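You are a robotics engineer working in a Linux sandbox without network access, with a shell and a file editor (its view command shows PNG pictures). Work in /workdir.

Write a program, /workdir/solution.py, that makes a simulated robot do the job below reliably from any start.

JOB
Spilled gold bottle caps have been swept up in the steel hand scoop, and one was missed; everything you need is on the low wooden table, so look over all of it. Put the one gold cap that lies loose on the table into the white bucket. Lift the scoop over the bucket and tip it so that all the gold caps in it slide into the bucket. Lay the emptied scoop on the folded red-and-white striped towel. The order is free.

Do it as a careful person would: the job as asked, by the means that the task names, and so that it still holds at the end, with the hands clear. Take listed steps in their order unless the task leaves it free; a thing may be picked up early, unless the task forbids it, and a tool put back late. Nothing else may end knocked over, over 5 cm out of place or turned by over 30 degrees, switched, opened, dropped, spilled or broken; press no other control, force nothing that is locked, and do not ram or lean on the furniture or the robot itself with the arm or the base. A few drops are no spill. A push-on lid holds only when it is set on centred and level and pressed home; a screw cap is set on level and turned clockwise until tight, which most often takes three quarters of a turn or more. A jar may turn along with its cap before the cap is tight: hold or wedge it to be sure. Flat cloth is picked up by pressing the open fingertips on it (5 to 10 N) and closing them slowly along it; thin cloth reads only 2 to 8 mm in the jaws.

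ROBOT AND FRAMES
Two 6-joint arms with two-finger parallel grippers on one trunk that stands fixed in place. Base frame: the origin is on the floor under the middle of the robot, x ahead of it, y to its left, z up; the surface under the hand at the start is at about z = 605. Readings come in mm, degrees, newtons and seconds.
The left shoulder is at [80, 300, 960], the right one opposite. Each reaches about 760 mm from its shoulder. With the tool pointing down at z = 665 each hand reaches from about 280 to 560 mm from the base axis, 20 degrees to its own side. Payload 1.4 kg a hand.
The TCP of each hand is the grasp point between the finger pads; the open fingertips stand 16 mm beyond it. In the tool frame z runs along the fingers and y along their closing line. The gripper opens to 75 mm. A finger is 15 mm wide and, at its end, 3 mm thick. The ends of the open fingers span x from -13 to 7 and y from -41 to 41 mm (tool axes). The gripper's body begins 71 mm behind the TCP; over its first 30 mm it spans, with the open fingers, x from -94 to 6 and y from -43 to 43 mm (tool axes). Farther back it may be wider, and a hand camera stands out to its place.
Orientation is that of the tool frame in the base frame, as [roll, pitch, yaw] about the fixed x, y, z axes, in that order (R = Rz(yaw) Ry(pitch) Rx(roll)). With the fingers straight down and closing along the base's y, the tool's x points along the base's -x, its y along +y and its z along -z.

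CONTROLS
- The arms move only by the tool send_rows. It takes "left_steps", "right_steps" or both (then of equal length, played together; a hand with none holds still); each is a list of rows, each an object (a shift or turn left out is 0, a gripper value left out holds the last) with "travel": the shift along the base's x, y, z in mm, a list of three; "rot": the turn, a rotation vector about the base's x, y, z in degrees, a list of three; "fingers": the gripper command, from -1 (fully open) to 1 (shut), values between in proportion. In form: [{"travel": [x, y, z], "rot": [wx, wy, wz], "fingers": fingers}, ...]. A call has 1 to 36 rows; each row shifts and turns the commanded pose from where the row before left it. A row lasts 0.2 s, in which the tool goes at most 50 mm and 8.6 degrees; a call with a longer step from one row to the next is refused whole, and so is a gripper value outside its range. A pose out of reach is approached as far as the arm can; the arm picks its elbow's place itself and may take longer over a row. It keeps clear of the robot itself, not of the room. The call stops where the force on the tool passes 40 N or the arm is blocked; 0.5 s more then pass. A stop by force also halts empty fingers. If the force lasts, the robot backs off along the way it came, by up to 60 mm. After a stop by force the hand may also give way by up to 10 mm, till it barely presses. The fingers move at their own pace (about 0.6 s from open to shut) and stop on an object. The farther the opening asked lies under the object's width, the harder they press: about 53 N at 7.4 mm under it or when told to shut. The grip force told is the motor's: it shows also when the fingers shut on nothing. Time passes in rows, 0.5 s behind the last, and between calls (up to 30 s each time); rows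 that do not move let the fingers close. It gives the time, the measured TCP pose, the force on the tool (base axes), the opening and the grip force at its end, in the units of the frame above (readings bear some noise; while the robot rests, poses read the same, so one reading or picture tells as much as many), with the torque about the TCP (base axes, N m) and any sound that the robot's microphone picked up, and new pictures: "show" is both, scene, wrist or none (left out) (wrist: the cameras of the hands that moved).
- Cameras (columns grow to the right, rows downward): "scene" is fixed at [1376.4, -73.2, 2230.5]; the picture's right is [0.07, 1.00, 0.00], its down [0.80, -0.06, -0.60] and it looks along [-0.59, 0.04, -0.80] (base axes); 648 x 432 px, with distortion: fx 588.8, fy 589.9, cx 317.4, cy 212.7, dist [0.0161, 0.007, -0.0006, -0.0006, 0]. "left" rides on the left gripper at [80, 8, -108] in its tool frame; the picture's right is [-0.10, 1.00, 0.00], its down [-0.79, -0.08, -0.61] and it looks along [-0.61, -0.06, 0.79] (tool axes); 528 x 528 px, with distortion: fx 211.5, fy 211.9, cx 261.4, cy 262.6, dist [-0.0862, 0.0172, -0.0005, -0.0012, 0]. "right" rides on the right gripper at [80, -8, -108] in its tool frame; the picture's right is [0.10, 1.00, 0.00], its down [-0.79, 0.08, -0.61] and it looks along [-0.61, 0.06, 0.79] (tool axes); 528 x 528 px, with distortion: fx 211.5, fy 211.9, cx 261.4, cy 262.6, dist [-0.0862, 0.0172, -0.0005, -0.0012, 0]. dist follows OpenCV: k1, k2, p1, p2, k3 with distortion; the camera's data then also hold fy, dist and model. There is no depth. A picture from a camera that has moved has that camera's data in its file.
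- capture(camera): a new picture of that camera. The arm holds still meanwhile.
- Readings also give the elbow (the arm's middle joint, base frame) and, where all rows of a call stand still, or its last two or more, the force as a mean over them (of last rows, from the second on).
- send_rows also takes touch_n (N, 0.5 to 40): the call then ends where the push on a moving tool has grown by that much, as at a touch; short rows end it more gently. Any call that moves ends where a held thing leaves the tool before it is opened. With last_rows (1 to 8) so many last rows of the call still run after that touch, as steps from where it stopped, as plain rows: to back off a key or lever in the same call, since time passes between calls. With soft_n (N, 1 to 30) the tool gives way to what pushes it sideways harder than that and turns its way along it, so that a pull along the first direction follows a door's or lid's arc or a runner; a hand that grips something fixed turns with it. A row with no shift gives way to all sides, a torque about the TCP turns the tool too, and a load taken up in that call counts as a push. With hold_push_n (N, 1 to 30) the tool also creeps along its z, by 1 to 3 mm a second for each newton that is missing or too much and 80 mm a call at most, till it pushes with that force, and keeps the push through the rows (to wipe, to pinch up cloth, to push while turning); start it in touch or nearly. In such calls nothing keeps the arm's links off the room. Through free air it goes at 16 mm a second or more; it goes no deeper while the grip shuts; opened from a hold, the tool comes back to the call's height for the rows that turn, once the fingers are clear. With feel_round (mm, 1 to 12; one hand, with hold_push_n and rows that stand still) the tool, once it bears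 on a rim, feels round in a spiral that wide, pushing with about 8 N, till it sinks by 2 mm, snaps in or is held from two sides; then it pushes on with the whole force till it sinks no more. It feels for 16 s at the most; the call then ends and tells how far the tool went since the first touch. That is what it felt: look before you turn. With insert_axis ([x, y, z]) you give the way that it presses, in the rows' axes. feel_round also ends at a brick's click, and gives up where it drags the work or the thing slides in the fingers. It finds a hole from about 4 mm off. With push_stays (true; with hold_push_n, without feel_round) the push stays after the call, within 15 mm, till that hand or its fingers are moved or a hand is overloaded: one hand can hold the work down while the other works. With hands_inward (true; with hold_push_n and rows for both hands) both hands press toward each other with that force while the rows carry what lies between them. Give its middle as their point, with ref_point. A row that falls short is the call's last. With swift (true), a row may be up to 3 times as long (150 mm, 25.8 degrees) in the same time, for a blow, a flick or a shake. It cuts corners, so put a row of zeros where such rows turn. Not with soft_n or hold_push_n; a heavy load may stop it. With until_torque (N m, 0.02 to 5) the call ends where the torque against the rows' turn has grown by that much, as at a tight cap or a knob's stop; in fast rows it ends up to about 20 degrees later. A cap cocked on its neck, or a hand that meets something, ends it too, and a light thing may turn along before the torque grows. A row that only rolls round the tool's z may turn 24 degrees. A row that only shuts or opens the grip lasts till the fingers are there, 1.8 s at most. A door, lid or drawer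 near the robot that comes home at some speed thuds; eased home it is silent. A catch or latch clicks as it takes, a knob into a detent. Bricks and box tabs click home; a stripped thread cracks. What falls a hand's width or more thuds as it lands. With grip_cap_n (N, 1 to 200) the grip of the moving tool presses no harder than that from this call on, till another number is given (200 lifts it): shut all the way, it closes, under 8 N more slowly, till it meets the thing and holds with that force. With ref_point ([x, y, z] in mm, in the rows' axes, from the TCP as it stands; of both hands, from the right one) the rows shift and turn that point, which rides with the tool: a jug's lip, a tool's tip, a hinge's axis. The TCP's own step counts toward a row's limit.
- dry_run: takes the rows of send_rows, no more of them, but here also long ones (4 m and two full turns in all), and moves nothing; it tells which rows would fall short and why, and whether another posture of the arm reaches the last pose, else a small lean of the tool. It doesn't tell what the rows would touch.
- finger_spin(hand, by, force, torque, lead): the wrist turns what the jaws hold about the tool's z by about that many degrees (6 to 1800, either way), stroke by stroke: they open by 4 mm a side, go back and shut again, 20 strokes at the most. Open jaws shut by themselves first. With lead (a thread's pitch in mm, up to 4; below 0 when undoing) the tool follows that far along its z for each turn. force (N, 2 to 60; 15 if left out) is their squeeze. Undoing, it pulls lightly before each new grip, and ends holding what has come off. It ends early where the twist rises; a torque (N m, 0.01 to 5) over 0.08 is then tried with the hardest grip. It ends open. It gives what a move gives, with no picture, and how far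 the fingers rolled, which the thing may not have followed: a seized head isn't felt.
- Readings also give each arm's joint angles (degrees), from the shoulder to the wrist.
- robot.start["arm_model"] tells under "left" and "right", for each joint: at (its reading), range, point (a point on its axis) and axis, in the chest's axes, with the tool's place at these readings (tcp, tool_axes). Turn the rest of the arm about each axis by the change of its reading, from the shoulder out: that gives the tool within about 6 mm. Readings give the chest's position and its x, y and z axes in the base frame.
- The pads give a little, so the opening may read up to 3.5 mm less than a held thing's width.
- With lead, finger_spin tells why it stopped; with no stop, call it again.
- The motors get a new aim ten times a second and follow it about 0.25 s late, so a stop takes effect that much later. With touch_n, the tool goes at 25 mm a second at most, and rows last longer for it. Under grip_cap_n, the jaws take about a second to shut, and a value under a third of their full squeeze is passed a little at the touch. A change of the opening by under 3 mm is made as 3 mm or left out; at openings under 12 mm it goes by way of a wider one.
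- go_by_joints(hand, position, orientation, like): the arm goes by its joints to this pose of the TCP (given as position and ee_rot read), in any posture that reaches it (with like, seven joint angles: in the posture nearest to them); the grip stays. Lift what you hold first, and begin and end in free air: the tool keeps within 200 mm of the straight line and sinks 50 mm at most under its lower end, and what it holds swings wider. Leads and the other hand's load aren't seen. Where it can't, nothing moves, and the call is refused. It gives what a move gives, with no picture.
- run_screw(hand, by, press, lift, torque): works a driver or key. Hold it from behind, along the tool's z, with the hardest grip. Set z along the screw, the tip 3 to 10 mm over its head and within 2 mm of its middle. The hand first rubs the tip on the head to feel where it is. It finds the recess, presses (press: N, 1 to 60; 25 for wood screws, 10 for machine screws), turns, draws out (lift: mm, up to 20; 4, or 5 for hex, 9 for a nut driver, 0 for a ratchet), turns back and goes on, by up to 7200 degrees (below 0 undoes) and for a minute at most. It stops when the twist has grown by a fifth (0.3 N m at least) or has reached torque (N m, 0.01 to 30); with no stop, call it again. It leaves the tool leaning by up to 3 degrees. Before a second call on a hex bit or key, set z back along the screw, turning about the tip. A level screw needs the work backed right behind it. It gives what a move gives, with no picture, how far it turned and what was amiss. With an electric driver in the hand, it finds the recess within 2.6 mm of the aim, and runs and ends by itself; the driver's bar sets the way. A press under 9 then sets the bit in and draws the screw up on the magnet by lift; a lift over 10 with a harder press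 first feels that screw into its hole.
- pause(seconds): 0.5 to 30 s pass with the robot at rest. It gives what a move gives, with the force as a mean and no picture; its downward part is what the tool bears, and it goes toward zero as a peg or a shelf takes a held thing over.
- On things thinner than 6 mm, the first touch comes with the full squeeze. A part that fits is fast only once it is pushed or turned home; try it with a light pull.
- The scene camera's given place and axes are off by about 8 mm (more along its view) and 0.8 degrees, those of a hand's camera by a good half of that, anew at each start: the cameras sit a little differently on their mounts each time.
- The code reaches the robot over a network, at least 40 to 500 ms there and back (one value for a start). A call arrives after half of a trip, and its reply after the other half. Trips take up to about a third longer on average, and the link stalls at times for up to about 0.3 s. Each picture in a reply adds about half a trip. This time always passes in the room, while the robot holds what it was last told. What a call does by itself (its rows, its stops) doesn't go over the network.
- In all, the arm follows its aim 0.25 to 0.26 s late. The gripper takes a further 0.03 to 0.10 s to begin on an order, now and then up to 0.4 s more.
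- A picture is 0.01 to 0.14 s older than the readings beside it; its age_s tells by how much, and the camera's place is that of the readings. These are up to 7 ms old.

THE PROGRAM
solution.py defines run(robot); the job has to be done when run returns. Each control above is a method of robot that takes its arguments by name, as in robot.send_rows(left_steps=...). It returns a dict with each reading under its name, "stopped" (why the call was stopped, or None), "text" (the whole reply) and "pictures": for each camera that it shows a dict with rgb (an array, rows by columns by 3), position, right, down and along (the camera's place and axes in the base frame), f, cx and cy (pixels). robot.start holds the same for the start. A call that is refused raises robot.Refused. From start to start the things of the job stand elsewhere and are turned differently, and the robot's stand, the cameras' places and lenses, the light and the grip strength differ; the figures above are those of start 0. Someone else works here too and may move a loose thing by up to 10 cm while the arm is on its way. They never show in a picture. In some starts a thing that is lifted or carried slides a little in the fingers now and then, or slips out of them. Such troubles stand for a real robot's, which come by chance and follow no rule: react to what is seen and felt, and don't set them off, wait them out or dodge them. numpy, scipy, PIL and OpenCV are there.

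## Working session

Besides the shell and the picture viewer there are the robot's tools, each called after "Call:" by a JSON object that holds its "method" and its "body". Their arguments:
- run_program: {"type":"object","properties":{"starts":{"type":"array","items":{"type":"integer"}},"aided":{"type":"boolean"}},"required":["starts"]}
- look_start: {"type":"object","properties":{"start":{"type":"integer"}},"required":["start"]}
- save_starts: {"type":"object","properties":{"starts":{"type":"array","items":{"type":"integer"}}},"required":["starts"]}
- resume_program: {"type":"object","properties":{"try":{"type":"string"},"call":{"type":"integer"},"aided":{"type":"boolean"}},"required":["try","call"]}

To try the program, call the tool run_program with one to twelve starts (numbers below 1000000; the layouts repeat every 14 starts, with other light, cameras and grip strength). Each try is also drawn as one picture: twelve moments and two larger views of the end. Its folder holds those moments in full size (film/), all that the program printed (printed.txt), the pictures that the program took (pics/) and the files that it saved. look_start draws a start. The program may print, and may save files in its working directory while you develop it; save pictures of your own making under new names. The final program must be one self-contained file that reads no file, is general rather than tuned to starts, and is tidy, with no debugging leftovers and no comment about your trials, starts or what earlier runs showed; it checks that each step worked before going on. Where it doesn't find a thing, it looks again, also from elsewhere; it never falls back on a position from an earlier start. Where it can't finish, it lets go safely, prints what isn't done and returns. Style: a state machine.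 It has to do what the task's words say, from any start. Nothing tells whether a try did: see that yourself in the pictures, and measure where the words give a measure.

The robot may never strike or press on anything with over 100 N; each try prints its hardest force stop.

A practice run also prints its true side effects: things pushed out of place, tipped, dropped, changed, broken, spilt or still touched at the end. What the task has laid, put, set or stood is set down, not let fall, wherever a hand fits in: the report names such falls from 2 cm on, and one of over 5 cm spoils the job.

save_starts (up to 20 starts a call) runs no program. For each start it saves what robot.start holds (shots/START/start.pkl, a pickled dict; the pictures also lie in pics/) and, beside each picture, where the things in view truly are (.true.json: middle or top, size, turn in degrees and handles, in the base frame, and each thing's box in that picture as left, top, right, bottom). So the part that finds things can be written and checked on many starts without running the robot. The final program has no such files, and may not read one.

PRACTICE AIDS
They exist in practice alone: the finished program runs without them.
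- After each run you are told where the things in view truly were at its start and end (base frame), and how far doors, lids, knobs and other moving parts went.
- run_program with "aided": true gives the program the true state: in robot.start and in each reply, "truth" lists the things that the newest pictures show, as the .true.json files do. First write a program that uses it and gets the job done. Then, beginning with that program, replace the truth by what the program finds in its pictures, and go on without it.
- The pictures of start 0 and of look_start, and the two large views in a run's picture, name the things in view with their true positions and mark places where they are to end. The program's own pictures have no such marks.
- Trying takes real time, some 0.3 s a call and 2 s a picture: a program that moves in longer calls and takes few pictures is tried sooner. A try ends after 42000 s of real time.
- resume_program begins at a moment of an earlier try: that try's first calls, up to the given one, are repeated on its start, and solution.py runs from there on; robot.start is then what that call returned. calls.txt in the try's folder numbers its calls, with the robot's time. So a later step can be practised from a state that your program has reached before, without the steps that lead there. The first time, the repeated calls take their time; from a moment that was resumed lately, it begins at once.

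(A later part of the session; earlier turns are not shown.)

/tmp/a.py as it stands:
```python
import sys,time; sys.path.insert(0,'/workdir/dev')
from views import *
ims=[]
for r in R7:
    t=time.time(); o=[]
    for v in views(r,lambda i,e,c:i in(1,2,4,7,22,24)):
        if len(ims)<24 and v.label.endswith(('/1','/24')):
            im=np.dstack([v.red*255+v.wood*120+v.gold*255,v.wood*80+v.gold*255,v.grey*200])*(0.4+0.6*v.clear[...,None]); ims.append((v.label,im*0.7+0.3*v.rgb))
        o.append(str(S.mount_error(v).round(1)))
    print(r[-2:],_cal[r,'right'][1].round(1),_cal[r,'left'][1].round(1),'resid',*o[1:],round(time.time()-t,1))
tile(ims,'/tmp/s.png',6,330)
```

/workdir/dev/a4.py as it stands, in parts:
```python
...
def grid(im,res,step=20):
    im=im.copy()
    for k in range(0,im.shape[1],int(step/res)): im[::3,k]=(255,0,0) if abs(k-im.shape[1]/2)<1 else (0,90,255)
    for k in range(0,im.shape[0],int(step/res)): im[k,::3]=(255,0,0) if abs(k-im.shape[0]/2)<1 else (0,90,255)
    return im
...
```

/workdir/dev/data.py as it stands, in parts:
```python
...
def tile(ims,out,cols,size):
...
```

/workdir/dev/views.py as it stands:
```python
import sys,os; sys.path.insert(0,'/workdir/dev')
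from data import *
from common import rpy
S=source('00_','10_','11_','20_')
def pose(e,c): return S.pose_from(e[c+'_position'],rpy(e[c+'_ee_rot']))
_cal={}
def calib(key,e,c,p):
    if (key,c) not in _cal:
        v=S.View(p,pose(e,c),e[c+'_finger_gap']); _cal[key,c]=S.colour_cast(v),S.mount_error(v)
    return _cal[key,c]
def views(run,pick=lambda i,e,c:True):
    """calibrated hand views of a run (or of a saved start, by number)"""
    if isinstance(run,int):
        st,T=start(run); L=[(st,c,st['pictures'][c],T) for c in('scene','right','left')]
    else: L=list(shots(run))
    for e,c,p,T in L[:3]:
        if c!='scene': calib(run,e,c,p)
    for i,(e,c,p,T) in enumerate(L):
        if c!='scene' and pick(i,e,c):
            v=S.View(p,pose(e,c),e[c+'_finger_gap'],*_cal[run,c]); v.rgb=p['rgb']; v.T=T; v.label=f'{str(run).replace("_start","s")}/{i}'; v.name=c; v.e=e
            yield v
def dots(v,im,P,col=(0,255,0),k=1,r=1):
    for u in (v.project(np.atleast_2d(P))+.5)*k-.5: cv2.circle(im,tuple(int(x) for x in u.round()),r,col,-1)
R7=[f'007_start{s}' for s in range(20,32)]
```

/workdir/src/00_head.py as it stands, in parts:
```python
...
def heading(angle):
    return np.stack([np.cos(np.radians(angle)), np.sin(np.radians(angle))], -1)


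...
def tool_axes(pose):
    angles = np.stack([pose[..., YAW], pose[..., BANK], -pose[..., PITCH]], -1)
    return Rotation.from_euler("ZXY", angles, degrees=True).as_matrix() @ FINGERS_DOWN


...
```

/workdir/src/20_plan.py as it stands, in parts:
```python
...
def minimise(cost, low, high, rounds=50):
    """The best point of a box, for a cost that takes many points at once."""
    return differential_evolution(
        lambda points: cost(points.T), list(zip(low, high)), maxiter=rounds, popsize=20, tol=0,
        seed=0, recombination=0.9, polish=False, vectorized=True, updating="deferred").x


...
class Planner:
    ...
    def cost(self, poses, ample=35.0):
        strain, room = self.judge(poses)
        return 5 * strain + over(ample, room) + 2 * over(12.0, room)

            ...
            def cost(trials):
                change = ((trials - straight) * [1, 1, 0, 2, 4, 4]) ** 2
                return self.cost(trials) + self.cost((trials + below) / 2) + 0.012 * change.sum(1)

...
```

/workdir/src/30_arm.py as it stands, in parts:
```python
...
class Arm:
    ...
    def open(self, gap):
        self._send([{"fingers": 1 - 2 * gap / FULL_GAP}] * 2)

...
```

View /tmp/s.png

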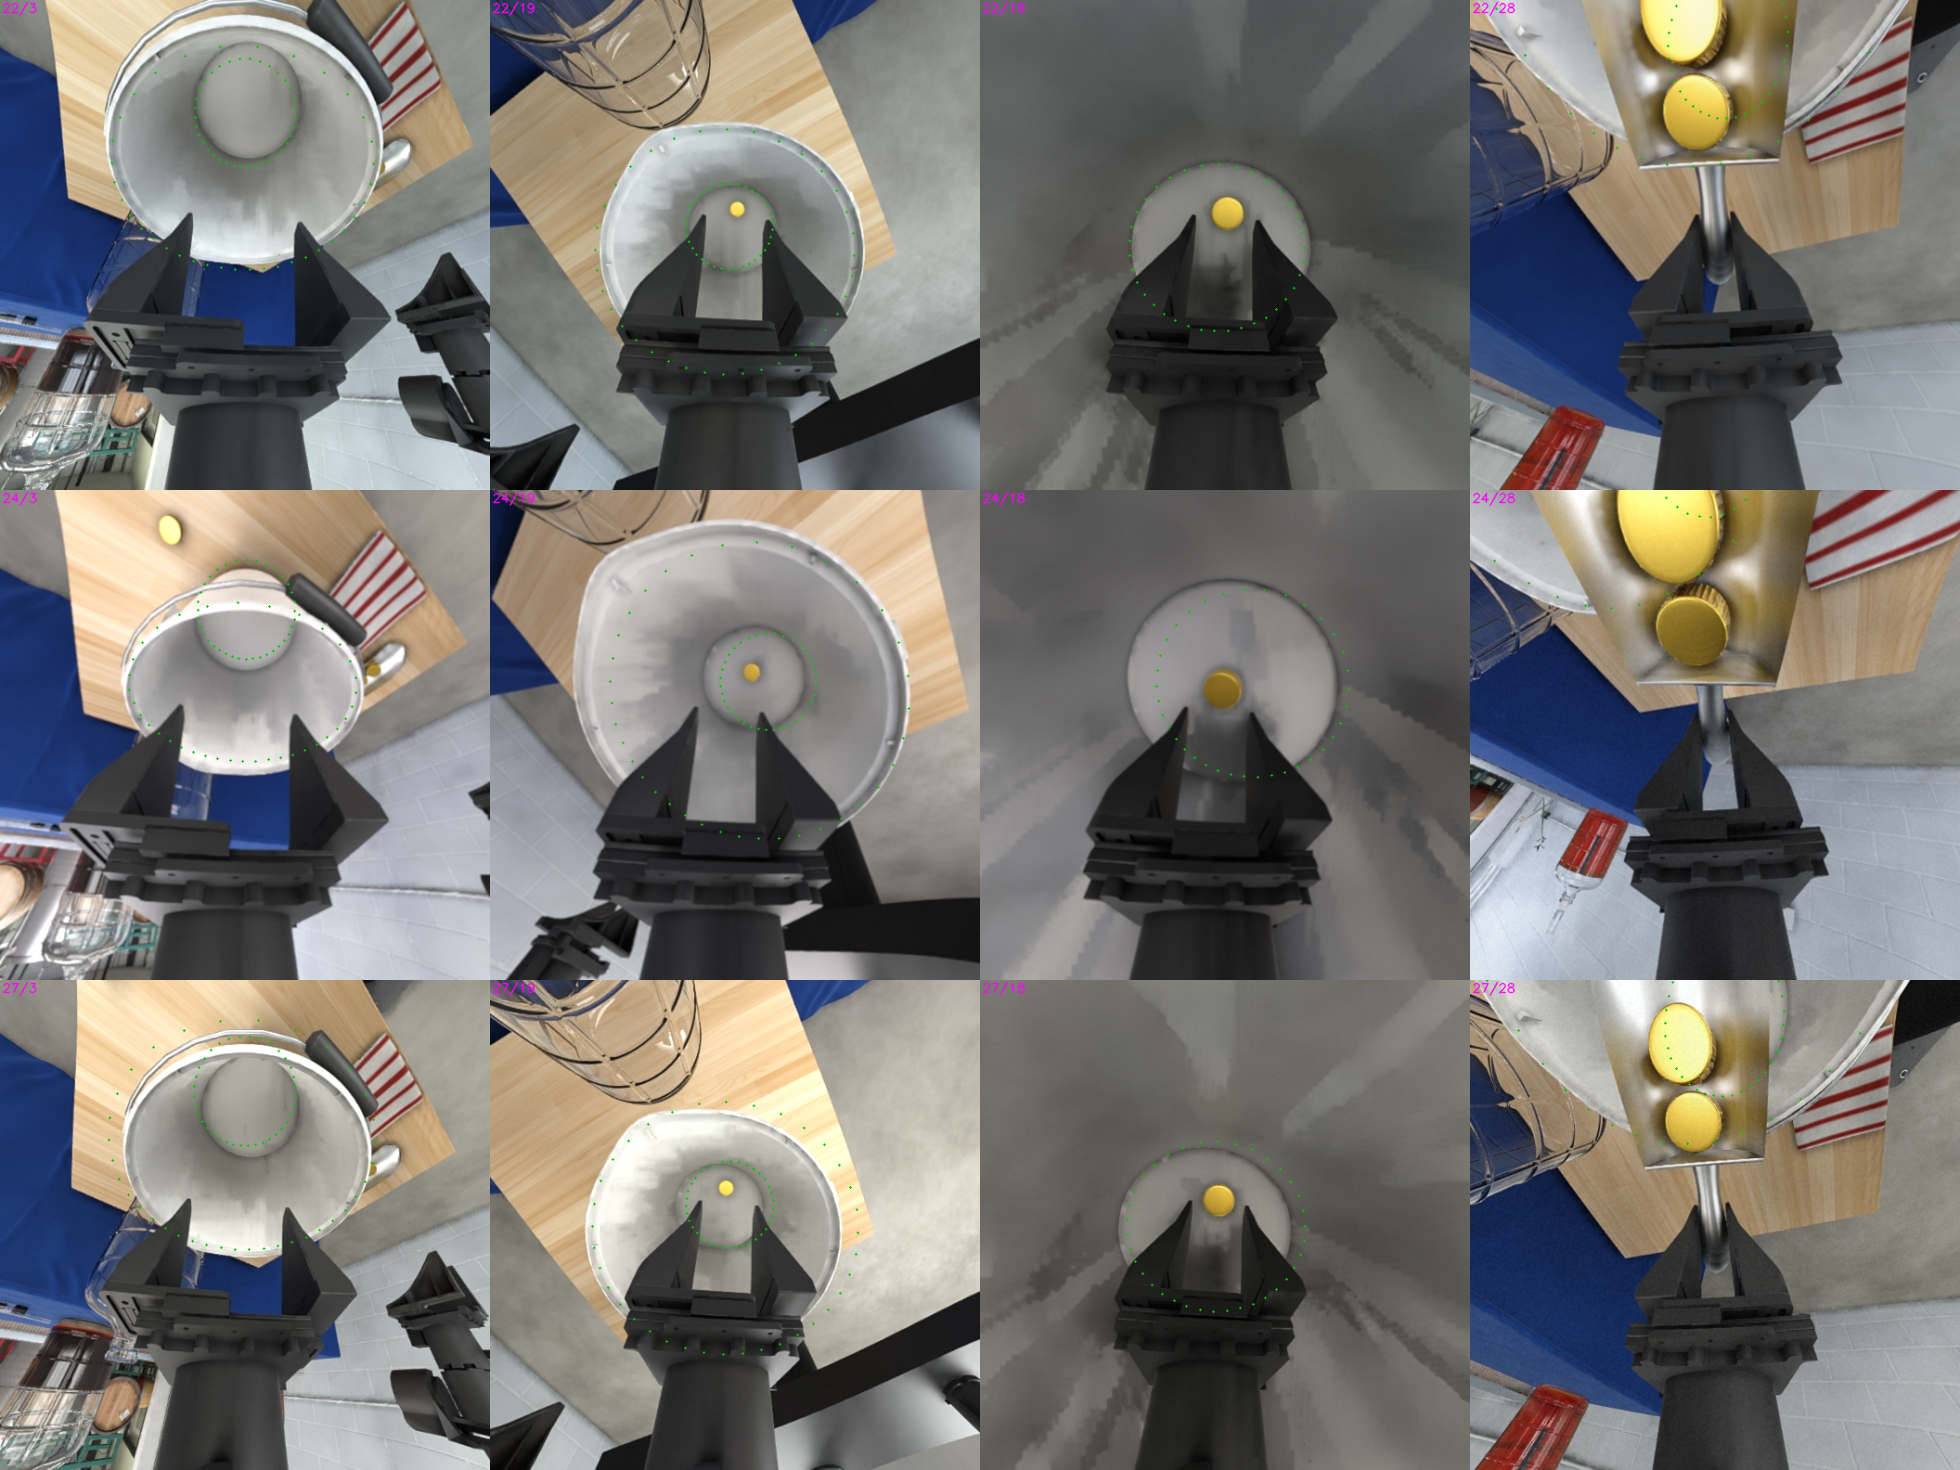

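```bash
cd /workdir && sed -i 's/_cal\b/CAL/g' dev/views.py /tmp/a.py && rm -f /tmp/s.png && python /tmp/a.py
```

```text
20 [-5.8 -3.6  3.5] [-3.9  0.7 -0.7] resid [-0. -0.  0.] [0.3 0.3 0.6] [0.6 0.2 0.1] [ 0.2 -0.3  0.9] [0.  0.5 1.2] 2.0
21 [ 3.4 -1.5 -1.9] [-3.3  1.1  5.4] resid [ 0. -0.  0.] [ 0.2 -0.5  1.1] [ 0.5 -0.6  0.5] [-0.4 -0.1  0.9] [-0.1  0.7  0.8] 2.0
22 [-5.7 -0.9  2.1] [-8.8 -1.5  0.3] resid [-0. -0.  0.] [-0.1  0.3  0.7] [-0.2  0.  -0.1] [-0.9 -0.2  1. ] [-0.3 -0.5  1. ] 2.0
23 [-5.5  3.6  7.8] [-4.7  0.4  2.8] resid [-0.  -0.   0.1] [-0.4 -0.4  1.5] [-0.2 -0.5  0.7] [-0.2 -0.1  0.9] [-0.2 -0.3  0.9] 2.0
24 [-6.6  4.7  8.3] [ 0.5 -0.1  0.4] resid [ 0.  0. -0.] [-0.2 -0.2  0.7] [-0.9 -0.4  1.5] [-0.  -0.6 -0.7] [0.6 0.2 0.3] 1.9
25 [ 4.3  2.9 -3.3] [-7.3  0.7  9.7] resid [-0.1  0.   0.2] [-0.5 -0.3  1.9] [-0.7 -0.3  1. ] [-0.1  0.   0. ] [ 0.3 -0.2  0.6] 1.9
26 [ 8.8 -0.7 -6.5] [ 3.9 -2.5  2.8] resid [-0. -0.  0.] [-0.4 -0.1  0.8] [-0.4 -0.2  0.2] [ 0.1 -0.2  0.6] [5.7 0.2 2.9] 1.9
27 [  8.6   3.5 -10.1] [ 4.1  0.7 -2.6] resid [ 0.  0. -0.] [ 0.  -0.1 -0.2] [ 0.4 -0.2 -1.2] [-0.  -0.5 -0.3] [ 0.6 -0.1  0.2] 1.9
28 [0.2 2.1 1.5] [ 1.6 -0.   2.9] resid [-0.1 -0.   0.2] [-0.9 -0.1  1.8] [-0.8 -0.4  0.1] [-0.5  0.1  0.1] [ 0.5 -0.4  1.3] 1.9
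29 [1.5 2.  4.8] [ 2.2 -0.4 -3.8] resid [ 0.   0.  -0.1] [ 0.1 -0.4  0.1] [ 0.1  0.6 -0.3] [-0.   0.2  1.4] [-0.2  0.3  1.3] 2.0
30 [-5.7 -0.7 -4.6] [-1.9 -7.2  2.9] resid [-0.  -0.   0.1] [ 0.4  0.  -0.1] [ 0.1  0.1 -0.3] [ 0.6 -0.2  0.3] [ 0.5 -0.2  0.2] 1.9
31 [-3.7 -4.3 -5.9] [2.3 5.1 4.7] resid [-0.  0.  0.] [ 0.2 -0.3  0.6] [ 0.3  0.1 -0.5] [-4.6 -3.6  6.5] [-4.5 -3.6  7.6] 1.9
```

View /tmp/s.png

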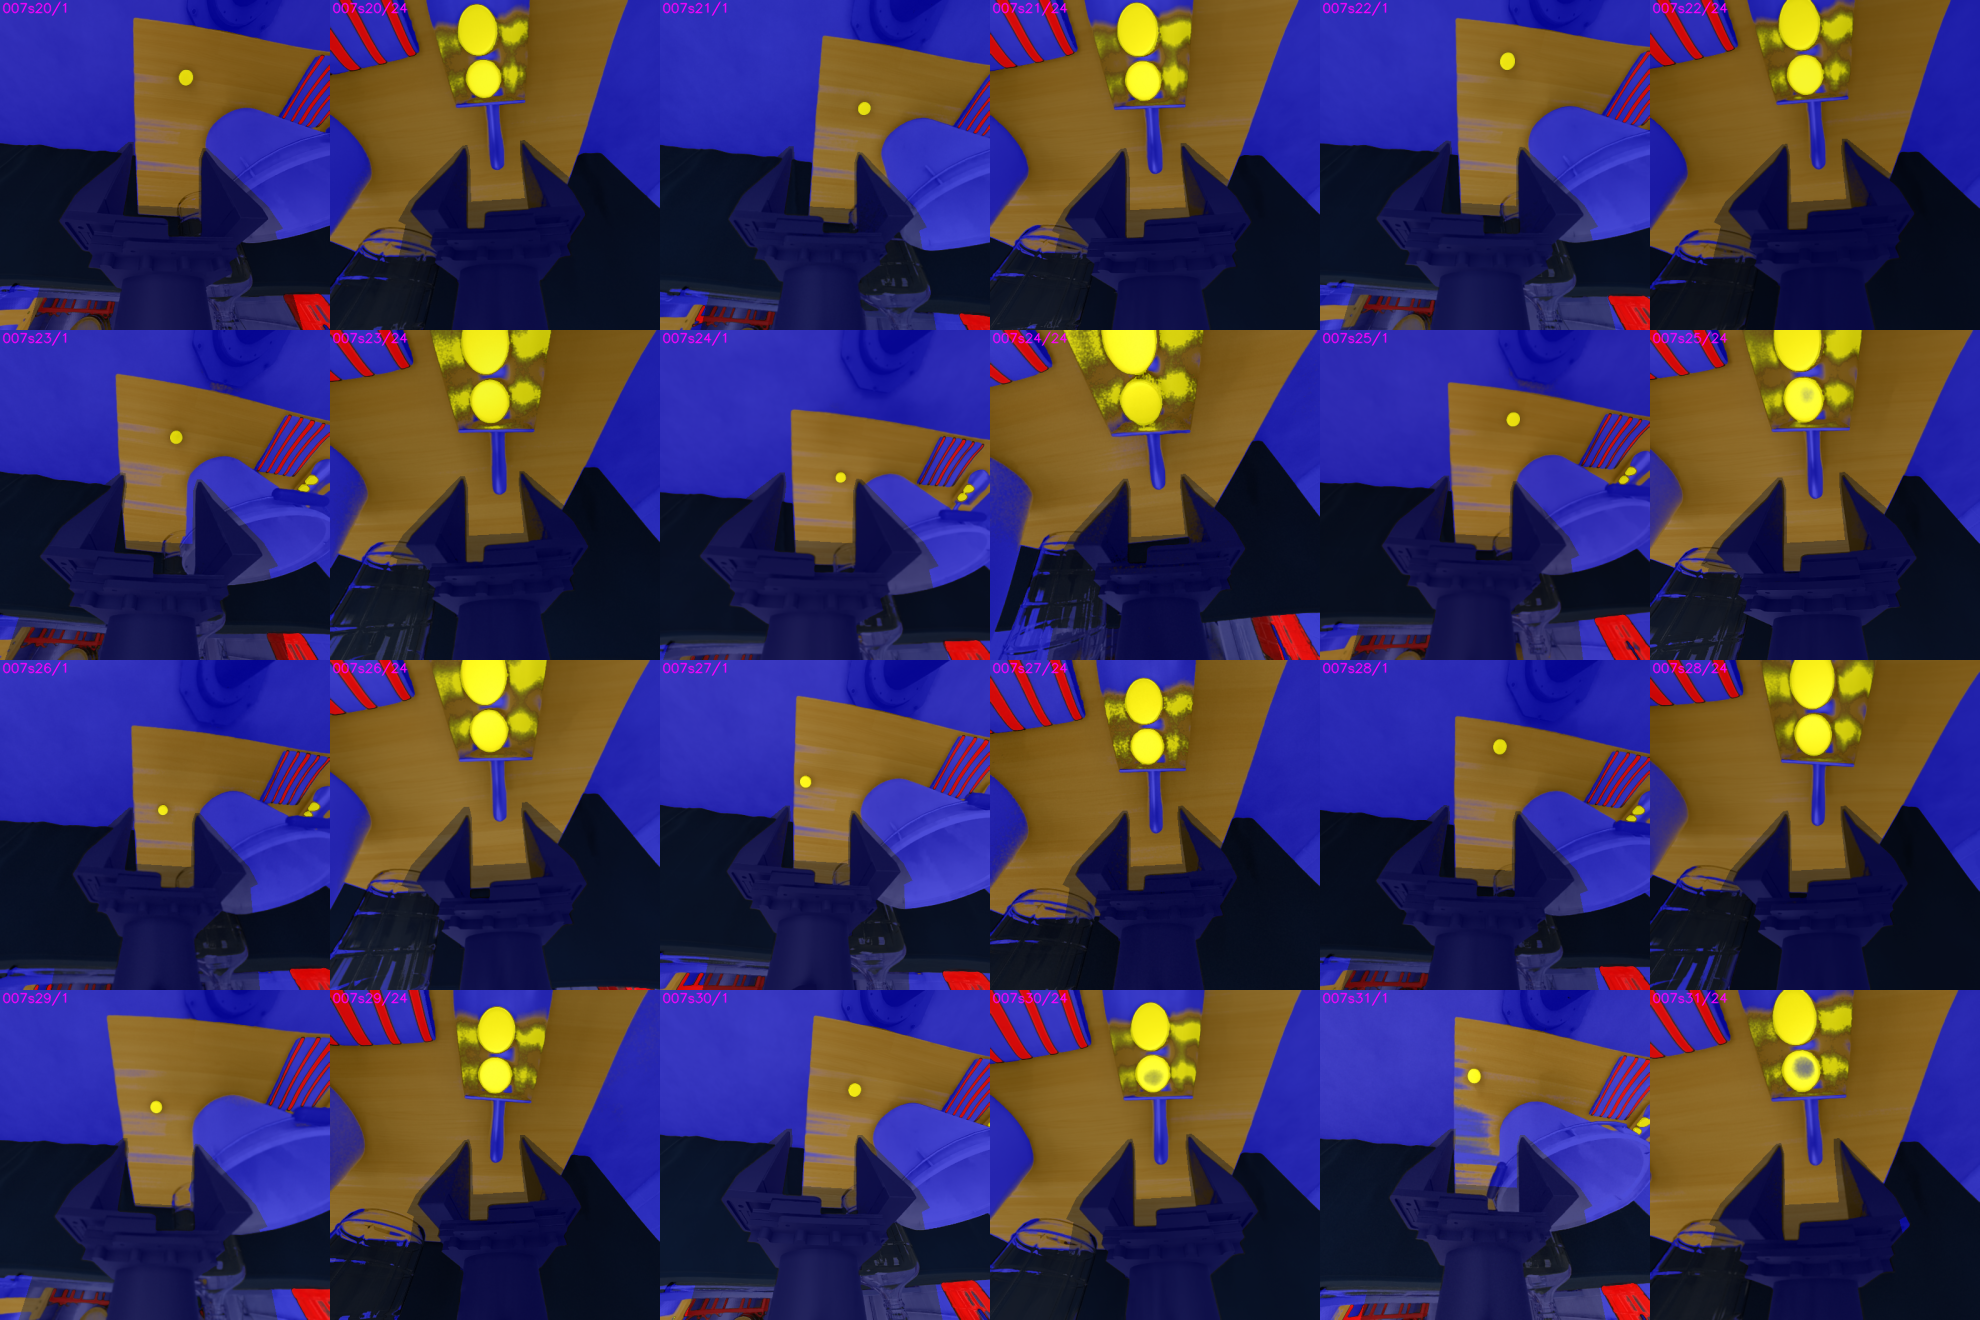

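```bash
cd /workdir && python - <<'E'
import re
p='src/10_see.py'; s=open(p).read()
s=s.replace('''    def cost(errors):
        shifted = view.from_tool(points - errors[:, None])
        return (sum(np.tanh(view.step(brightness, shifted, normals, width)).mean(1) for width in (0.8, 2))
                + 2e-4 * (errors ** 2).sum(1))

    return minimise(cost, [-18] * 3, [18] * 3, rounds=60)
''','''    def cost(errors):
        shifted = view.from_tool(points - errors[:, None])
        return (sum(np.tanh(view.step(brightness, shifted, normals, width)).mean(1) for width in (0.8, 2.5))
                + 2e-4 * (errors ** 2).sum(1))

    trials = grid(*[np.arange(-18, 19, 2.0)] * 3)
    rough = trials[cost(trials).argmin()]
    return minimise(cost, rough - 5, rough + 5, rounds=25)
''')
s=s.replace('''def circle(''','''def grid(*ranges):
    return np.stack(np.meshgrid(*ranges, indexing="ij"), -1).reshape(-1, len(ranges))


def circle(''')
open(p,'w').write(s)
E
cat > /tmp/a.py <<'E'
import sys,time; sys.path.insert(0,'/workdir/dev')
from views import *
from scipy.optimize import minimize
worst=0
V=[]
for r in R7:
    for v in views(r,lambda i,e,c:i>2 and c=='left' and e['left_finger_gap']>55 and e['left_position'][2]<800):
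        cl=v.clear.copy(); m=S.mount_error(v); v.clear=cl; worst=max(worst,abs(m).max()); V.append(v)
print('worst mount resid',worst,len(V))
# shape: rim (x, w, z), handle (x, w, z)
XR=np.array([-1,-25,-50,-75,-95,-110,-122,-130.]); XH=np.array([6,25,45,65,78.])
th=np.r_[[34,35,36,37,36,31,23,12],[13,12,11,8,2,-6,-14,-18],[6.5,7,9,9.5,8],[0,1,2,3,4],-134,85.]
def outline(th):
    w,z,hw,hz,lip,end=th[:8],th[8:16],th[16:21],th[21:26],th[26],th[27]
    rim=np.vstack([np.c_[XR,w,z],[lip,0,z[-1]]]); ha=np.vstack([[end,0,hz[-1]],np.c_[XH,hw,hz][::-1]])
    E=[((0,12,z[0]),(0,w[0]-1,z[0]),(1,0,0),8)]
    for ch in(rim,ha):
        for a,b in zip(ch,ch[1:]):
            d=b-a; n=np.array([d[1],-d[0],0]); E.append((a+d/8,b-d/8,n/np.linalg.norm(n),4))
    return S.mirrored_outline(*E)
def place(P,N,q):
    R=S.Rotation.from_euler('ZYX',q[:,3:],degrees=True).as_matrix().transpose(0,2,1); return q[:,None,:3]+P@R,N@R
def score(v,P,N,ws=(0.8,2)):
    return sum(np.tanh(2*np.sqrt(v.step(v.L,P,N,w)**2+9*v.step(v.tint[...,1],P,N,w)**2+9*v.step(v.tint[...,0],P,N,w)**2)).mean(1) for w in ws)
for v in V:
    v.L=v.logs.mean(2); t=v.T['scoop']; v.q0=np.r_[np.array(t['centre'][:2])+25*S.heading(t['yaw']),630,t['yaw'],0,0]
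    P,N=outline(th); pl=np.array([25,25,0,10,0,0])
    v.q=S.minimise(lambda q:v.step(v.wood,*place(P,N,q),4).mean(1)-score(v,*place(P,N,q),(2,)),v.q0-pl,v.q0+pl,30)
sig=np.array([6,6,3.5,4,1.6,1.6])
for it in range(4):
    P,N=outline(th)
    for v in V:
        pl=np.array([4,4,4,2,2,2]); v.q=S.minimise(lambda q:-score(v,*place(P,N,q))+0.006*(((q-v.q0)/sig)**2)[:,[2,4,5]].sum(1),v.q-pl,v.q+pl,20)
    D=np.array([v.q-v.q0 for v in V]); print(D.mean(0),D.std(0))
    def tot(t):
        P,N=outline(t); return np.mean([score(v,*place(P,N,v.q[None]))[0] for v in V])
    for k in range(len(th)):
        c=[th+np.eye(len(th))[k]*d for d in(-2,-.6,0,.6,2)]; th=c[int(np.argmax([tot(t) for t in c]))]
    print(tot(th),th.round(1))
ims=[]
P,N=outline(th)
for v in V[:4]+V[16:20]:
    im=cv2.resize(v.rgb,None,fx=1.5,fy=1.5,interpolation=cv2.INTER_CUBIC); dots(v,im,place(P,N,v.q[None])[0][0],(255,0,255),1.5); ims.append((v.label,im[:490,150:640]))
tile(ims,'/tmp/s.png',4,490)
E
rm -f /tmp/s.png; time python /tmp/a.py
```

```text
worst mount resid 7.730763122799109 48
[-5.7  3.   1.3 -1.3 -0.7  0.7] [4.1 2.8 2.  2.2 1.  0.9]
1.0270663473052772 [  33.4   35.    36.    37.    36.6   33.    23.6   10.    13.    12.6   11.6    8.     0.    -6.6  -14.6  -20.     7.1    7.     8.4    8.9    8.6    2.     1.     0.     5.     6.  -132.    85.6]
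[-6.2  3.1  1.8 -1.3 -1.2  1.1] [3.8 2.7 2.4 2.2 1.1 1.1]
1.073184044202755 [  32.8   35.    36.    37.    36.6   33.6   24.2   10.    13.    13.2   12.2    8.     0.    -7.2  -15.2  -22.     7.7    7.     7.8    8.9    8.6    4.    -1.     0.6    7.     8.  -130.    85.6]
[-6.2  3.1  1.7 -1.3 -1.3  1.1] [3.7 2.7 2.4 2.2 1.2 1.2]
1.089274059257131 [  32.8   35.    36.    37.    36.6   34.2   24.2   10.    13.    13.2   12.2    8.     0.    -9.2  -15.2  -22.6    7.7    7.     7.8    8.9    8.6    4.6   -3.     1.2    9.     8.6 -129.4   85.6]
[-6.4  3.1  1.5 -1.3 -1.2  1.2] [3.5 2.7 2.3 2.2 1.2 1.2]
1.0946573348758248 [  32.8   35.    36.    37.    36.6   34.2   24.2   10.    13.    13.2   12.2    8.     0.    -9.2  -15.8  -22.6    7.7    7.     7.8    8.3    8.6    6.6   -5.     3.2   11.     9.2 -128.8   85.6]
real	2m9.735s
user	2m8.200s
sys	0m1.719s
```

View /tmp/s.png

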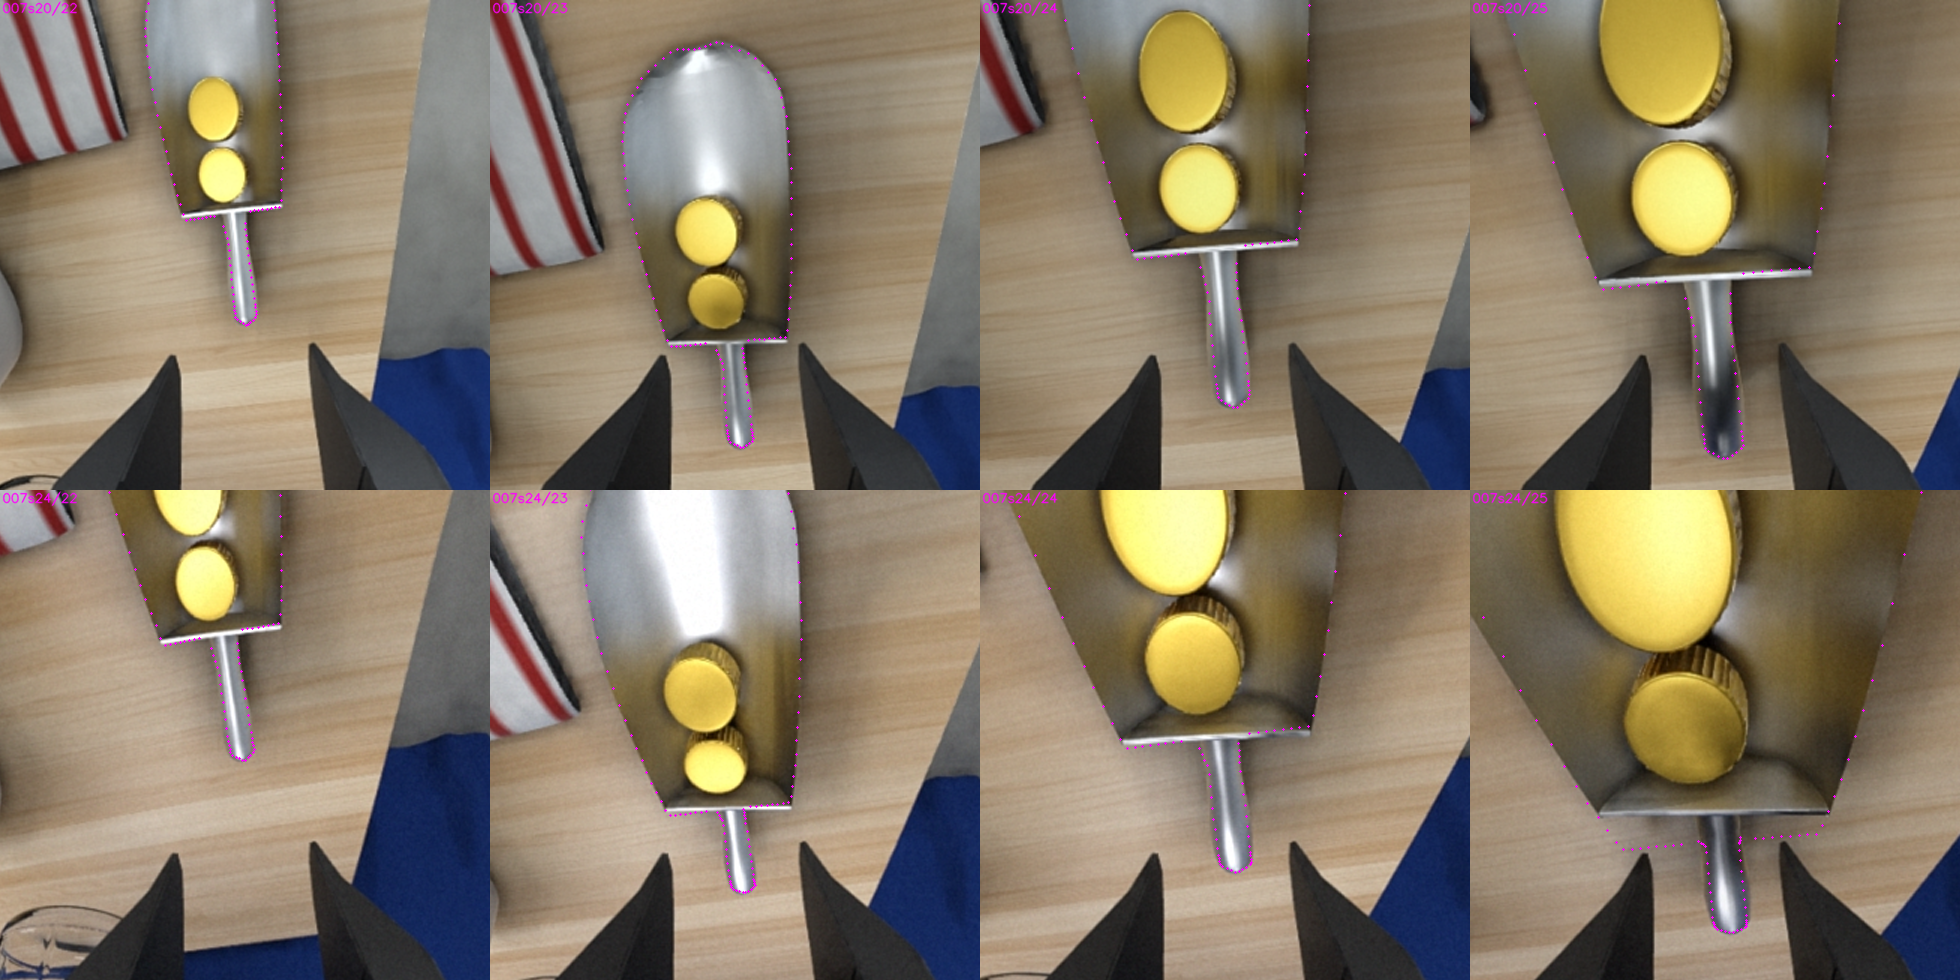

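```bash
cd /workdir && cat > /tmp/a.py <<'E'
import sys,time; sys.path.insert(0,'/workdir/dev')
from views import *
for r in R7:
    out={'left':[],'right':[]}
    for v in views(r,lambda i,e,c:e[c+'_finger_gap']>40):
        m=S.mount_error(v)
        if abs(m).max()>2.5: out[v.name].append((v.label.split('/')[1],m.round(0)))
    print(r,out)
ims=[]
for v in views('007_start31',lambda i,e,c:i in (2,21,22)):
    print((v.position-v.pose[:3])@S.tool_axes(v.pose)-CAL['007_start31','left'][1],v.gap)
    im=v.rgb.copy(); dots(v,im,v.from_tool(S.finger_outline(v.gap)[0]),r=0); ims.append((v.label,im))
tile(ims,'/tmp/s.png',3,640)
E
rm -f /tmp/s.png; time python /tmp/a.py
```

```text
007_start20 {'left': [('41', array([ 4.,  2., -7.]))], 'right': []}
007_start21 {'left': [], 'right': []}
007_start22 {'left': [], 'right': []}
007_start23 {'left': [('41', array([-2., -1.,  4.]))], 'right': []}
007_start24 {'left': [('41', array([  7.,   3., -10.]))], 'right': []}
007_start25 {'left': [('41', array([ 1.,  1., -3.]))], 'right': [('6', array([-2., -0.,  3.])), ('19', array([-1.,  0.,  3.]))]}
007_start26 {'left': [('24', array([6., 0., 3.]))], 'right': [('18', array([-3.,  0.,  3.]))]}
007_start27 {'left': [('41', array([-2., -1.,  3.]))], 'right': []}
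007_start28 {'left': [], 'right': []}
007_start29 {'left': [], 'right': [('17', array([ 3., -0., -2.]))]}
007_start30 {'left': [], 'right': [('19', array([-1.,  1.,  3.]))]}
007_start31 {'left': [('21', array([-5., -3.,  7.])), ('22', array([-5., -4.,  7.])), ('23', array([-5., -4.,  7.])), ('24', array([-5., -4.,  8.])), ('25', array([-5., -4.,  7.])), ('40', array([-5., -3.,  9.])), ('41', array([ 3.,  1., -5.]))], 'right': []}
[  80.     8.8 -108.8] 74.9
[  80.1    8.6 -108.9] 74.9
[  79.8    9.1 -108.3] 60.1
real	1m39.372s
user	1m37.169s
sys	0m1.940s
```

View /tmp/s.png

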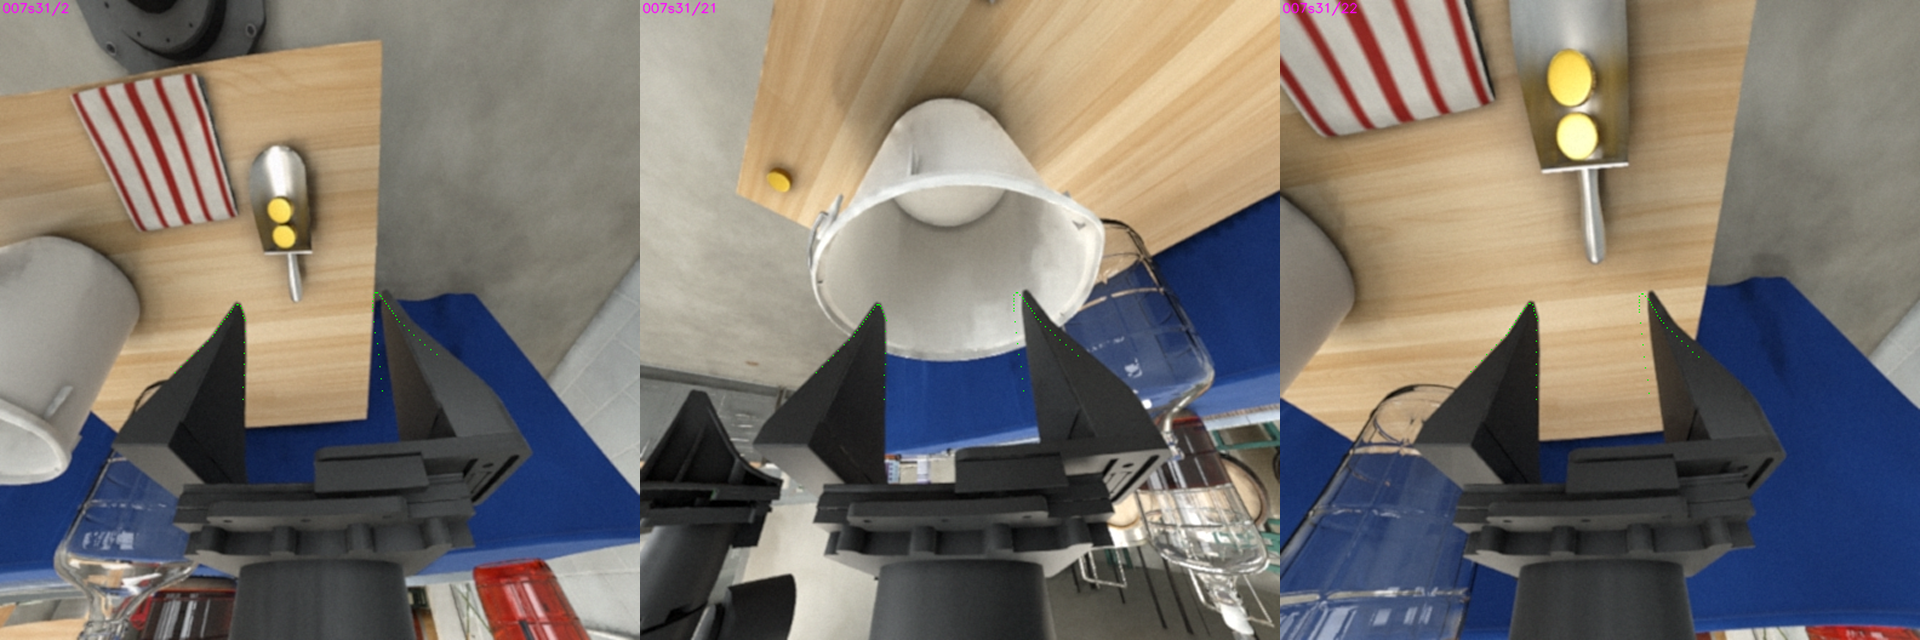

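```bash
cd /workdir && python - <<'E'
p='src/10_see.py'; s=open(p).read()
s=s.replace('''    brightness = view.logs.max(2)
    view.clear[:] = 1
''','''    backdrop = np.minimum(view.logs.max(2) + abs(view.tint).sum(2), 5.3)
    view.clear[:] = 1
''').replace('view.step(brightness, shifted','view.step(backdrop, shifted')
open(p,'w').write(s)
E
nproc; cat > /tmp/a.py <<'E'
import sys,time; sys.path.insert(0,'/workdir/dev')
from views import *
from multiprocessing import Pool
def f(r):
    out=[]
    for v in views(r,lambda i,e,c:e[c+'_finger_gap']>40):
        m=S.mount_error(v)
        if abs(m).max()>2.5: out.append((v.label.split('/')[1],m.round(0).tolist()))
    return r,out
with Pool() as p:
    for x in p.map(f,R7): print(*x)
E
time python /tmp/a.py
```

```text
2
007_start20 [('40', [-1.0, -0.0, 3.0]), ('41', [-1.0, 0.0, 3.0])]
007_start21 []
007_start22 [('5', [0.0, 0.0, 3.0])]
007_start23 [('22', [-1.0, -0.0, 3.0]), ('41', [-1.0, -1.0, 3.0])]
007_start24 [('20', [-1.0, 1.0, 3.0]), ('29', [-2.0, -0.0, 3.0]), ('34', [-2.0, -0.0, 4.0]), ('41', [-1.0, -1.0, 3.0])]
007_start25 [('5', [-1.0, -1.0, 3.0]), ('6', [-1.0, -0.0, 3.0]), ('20', [-2.0, 0.0, 6.0]), ('29', [-2.0, 0.0, 6.0]), ('34', [-2.0, 0.0, 5.0])]
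007_start26 [('4', [-1.0, 0.0, 3.0]), ('5', [-1.0, 0.0, 3.0]), ('20', [-2.0, 0.0, 5.0]), ('24', [6.0, 0.0, 4.0]), ('29', [-2.0, 0.0, 4.0]), ('34', [-2.0, 0.0, 4.0])]
007_start27 [('17', [0.0, -0.0, -3.0]), ('29', [-2.0, 0.0, 3.0]), ('34', [-2.0, 0.0, 3.0])]
007_start28 []
007_start29 [('5', [-0.0, 0.0, 3.0]), ('17', [3.0, -0.0, -3.0]), ('40', [-1.0, -1.0, 3.0])]
007_start30 []
007_start31 [('40', [-1.0, 0.0, 3.0])]
real	0m58.165s
user	1m46.927s
sys	0m4.694s
```

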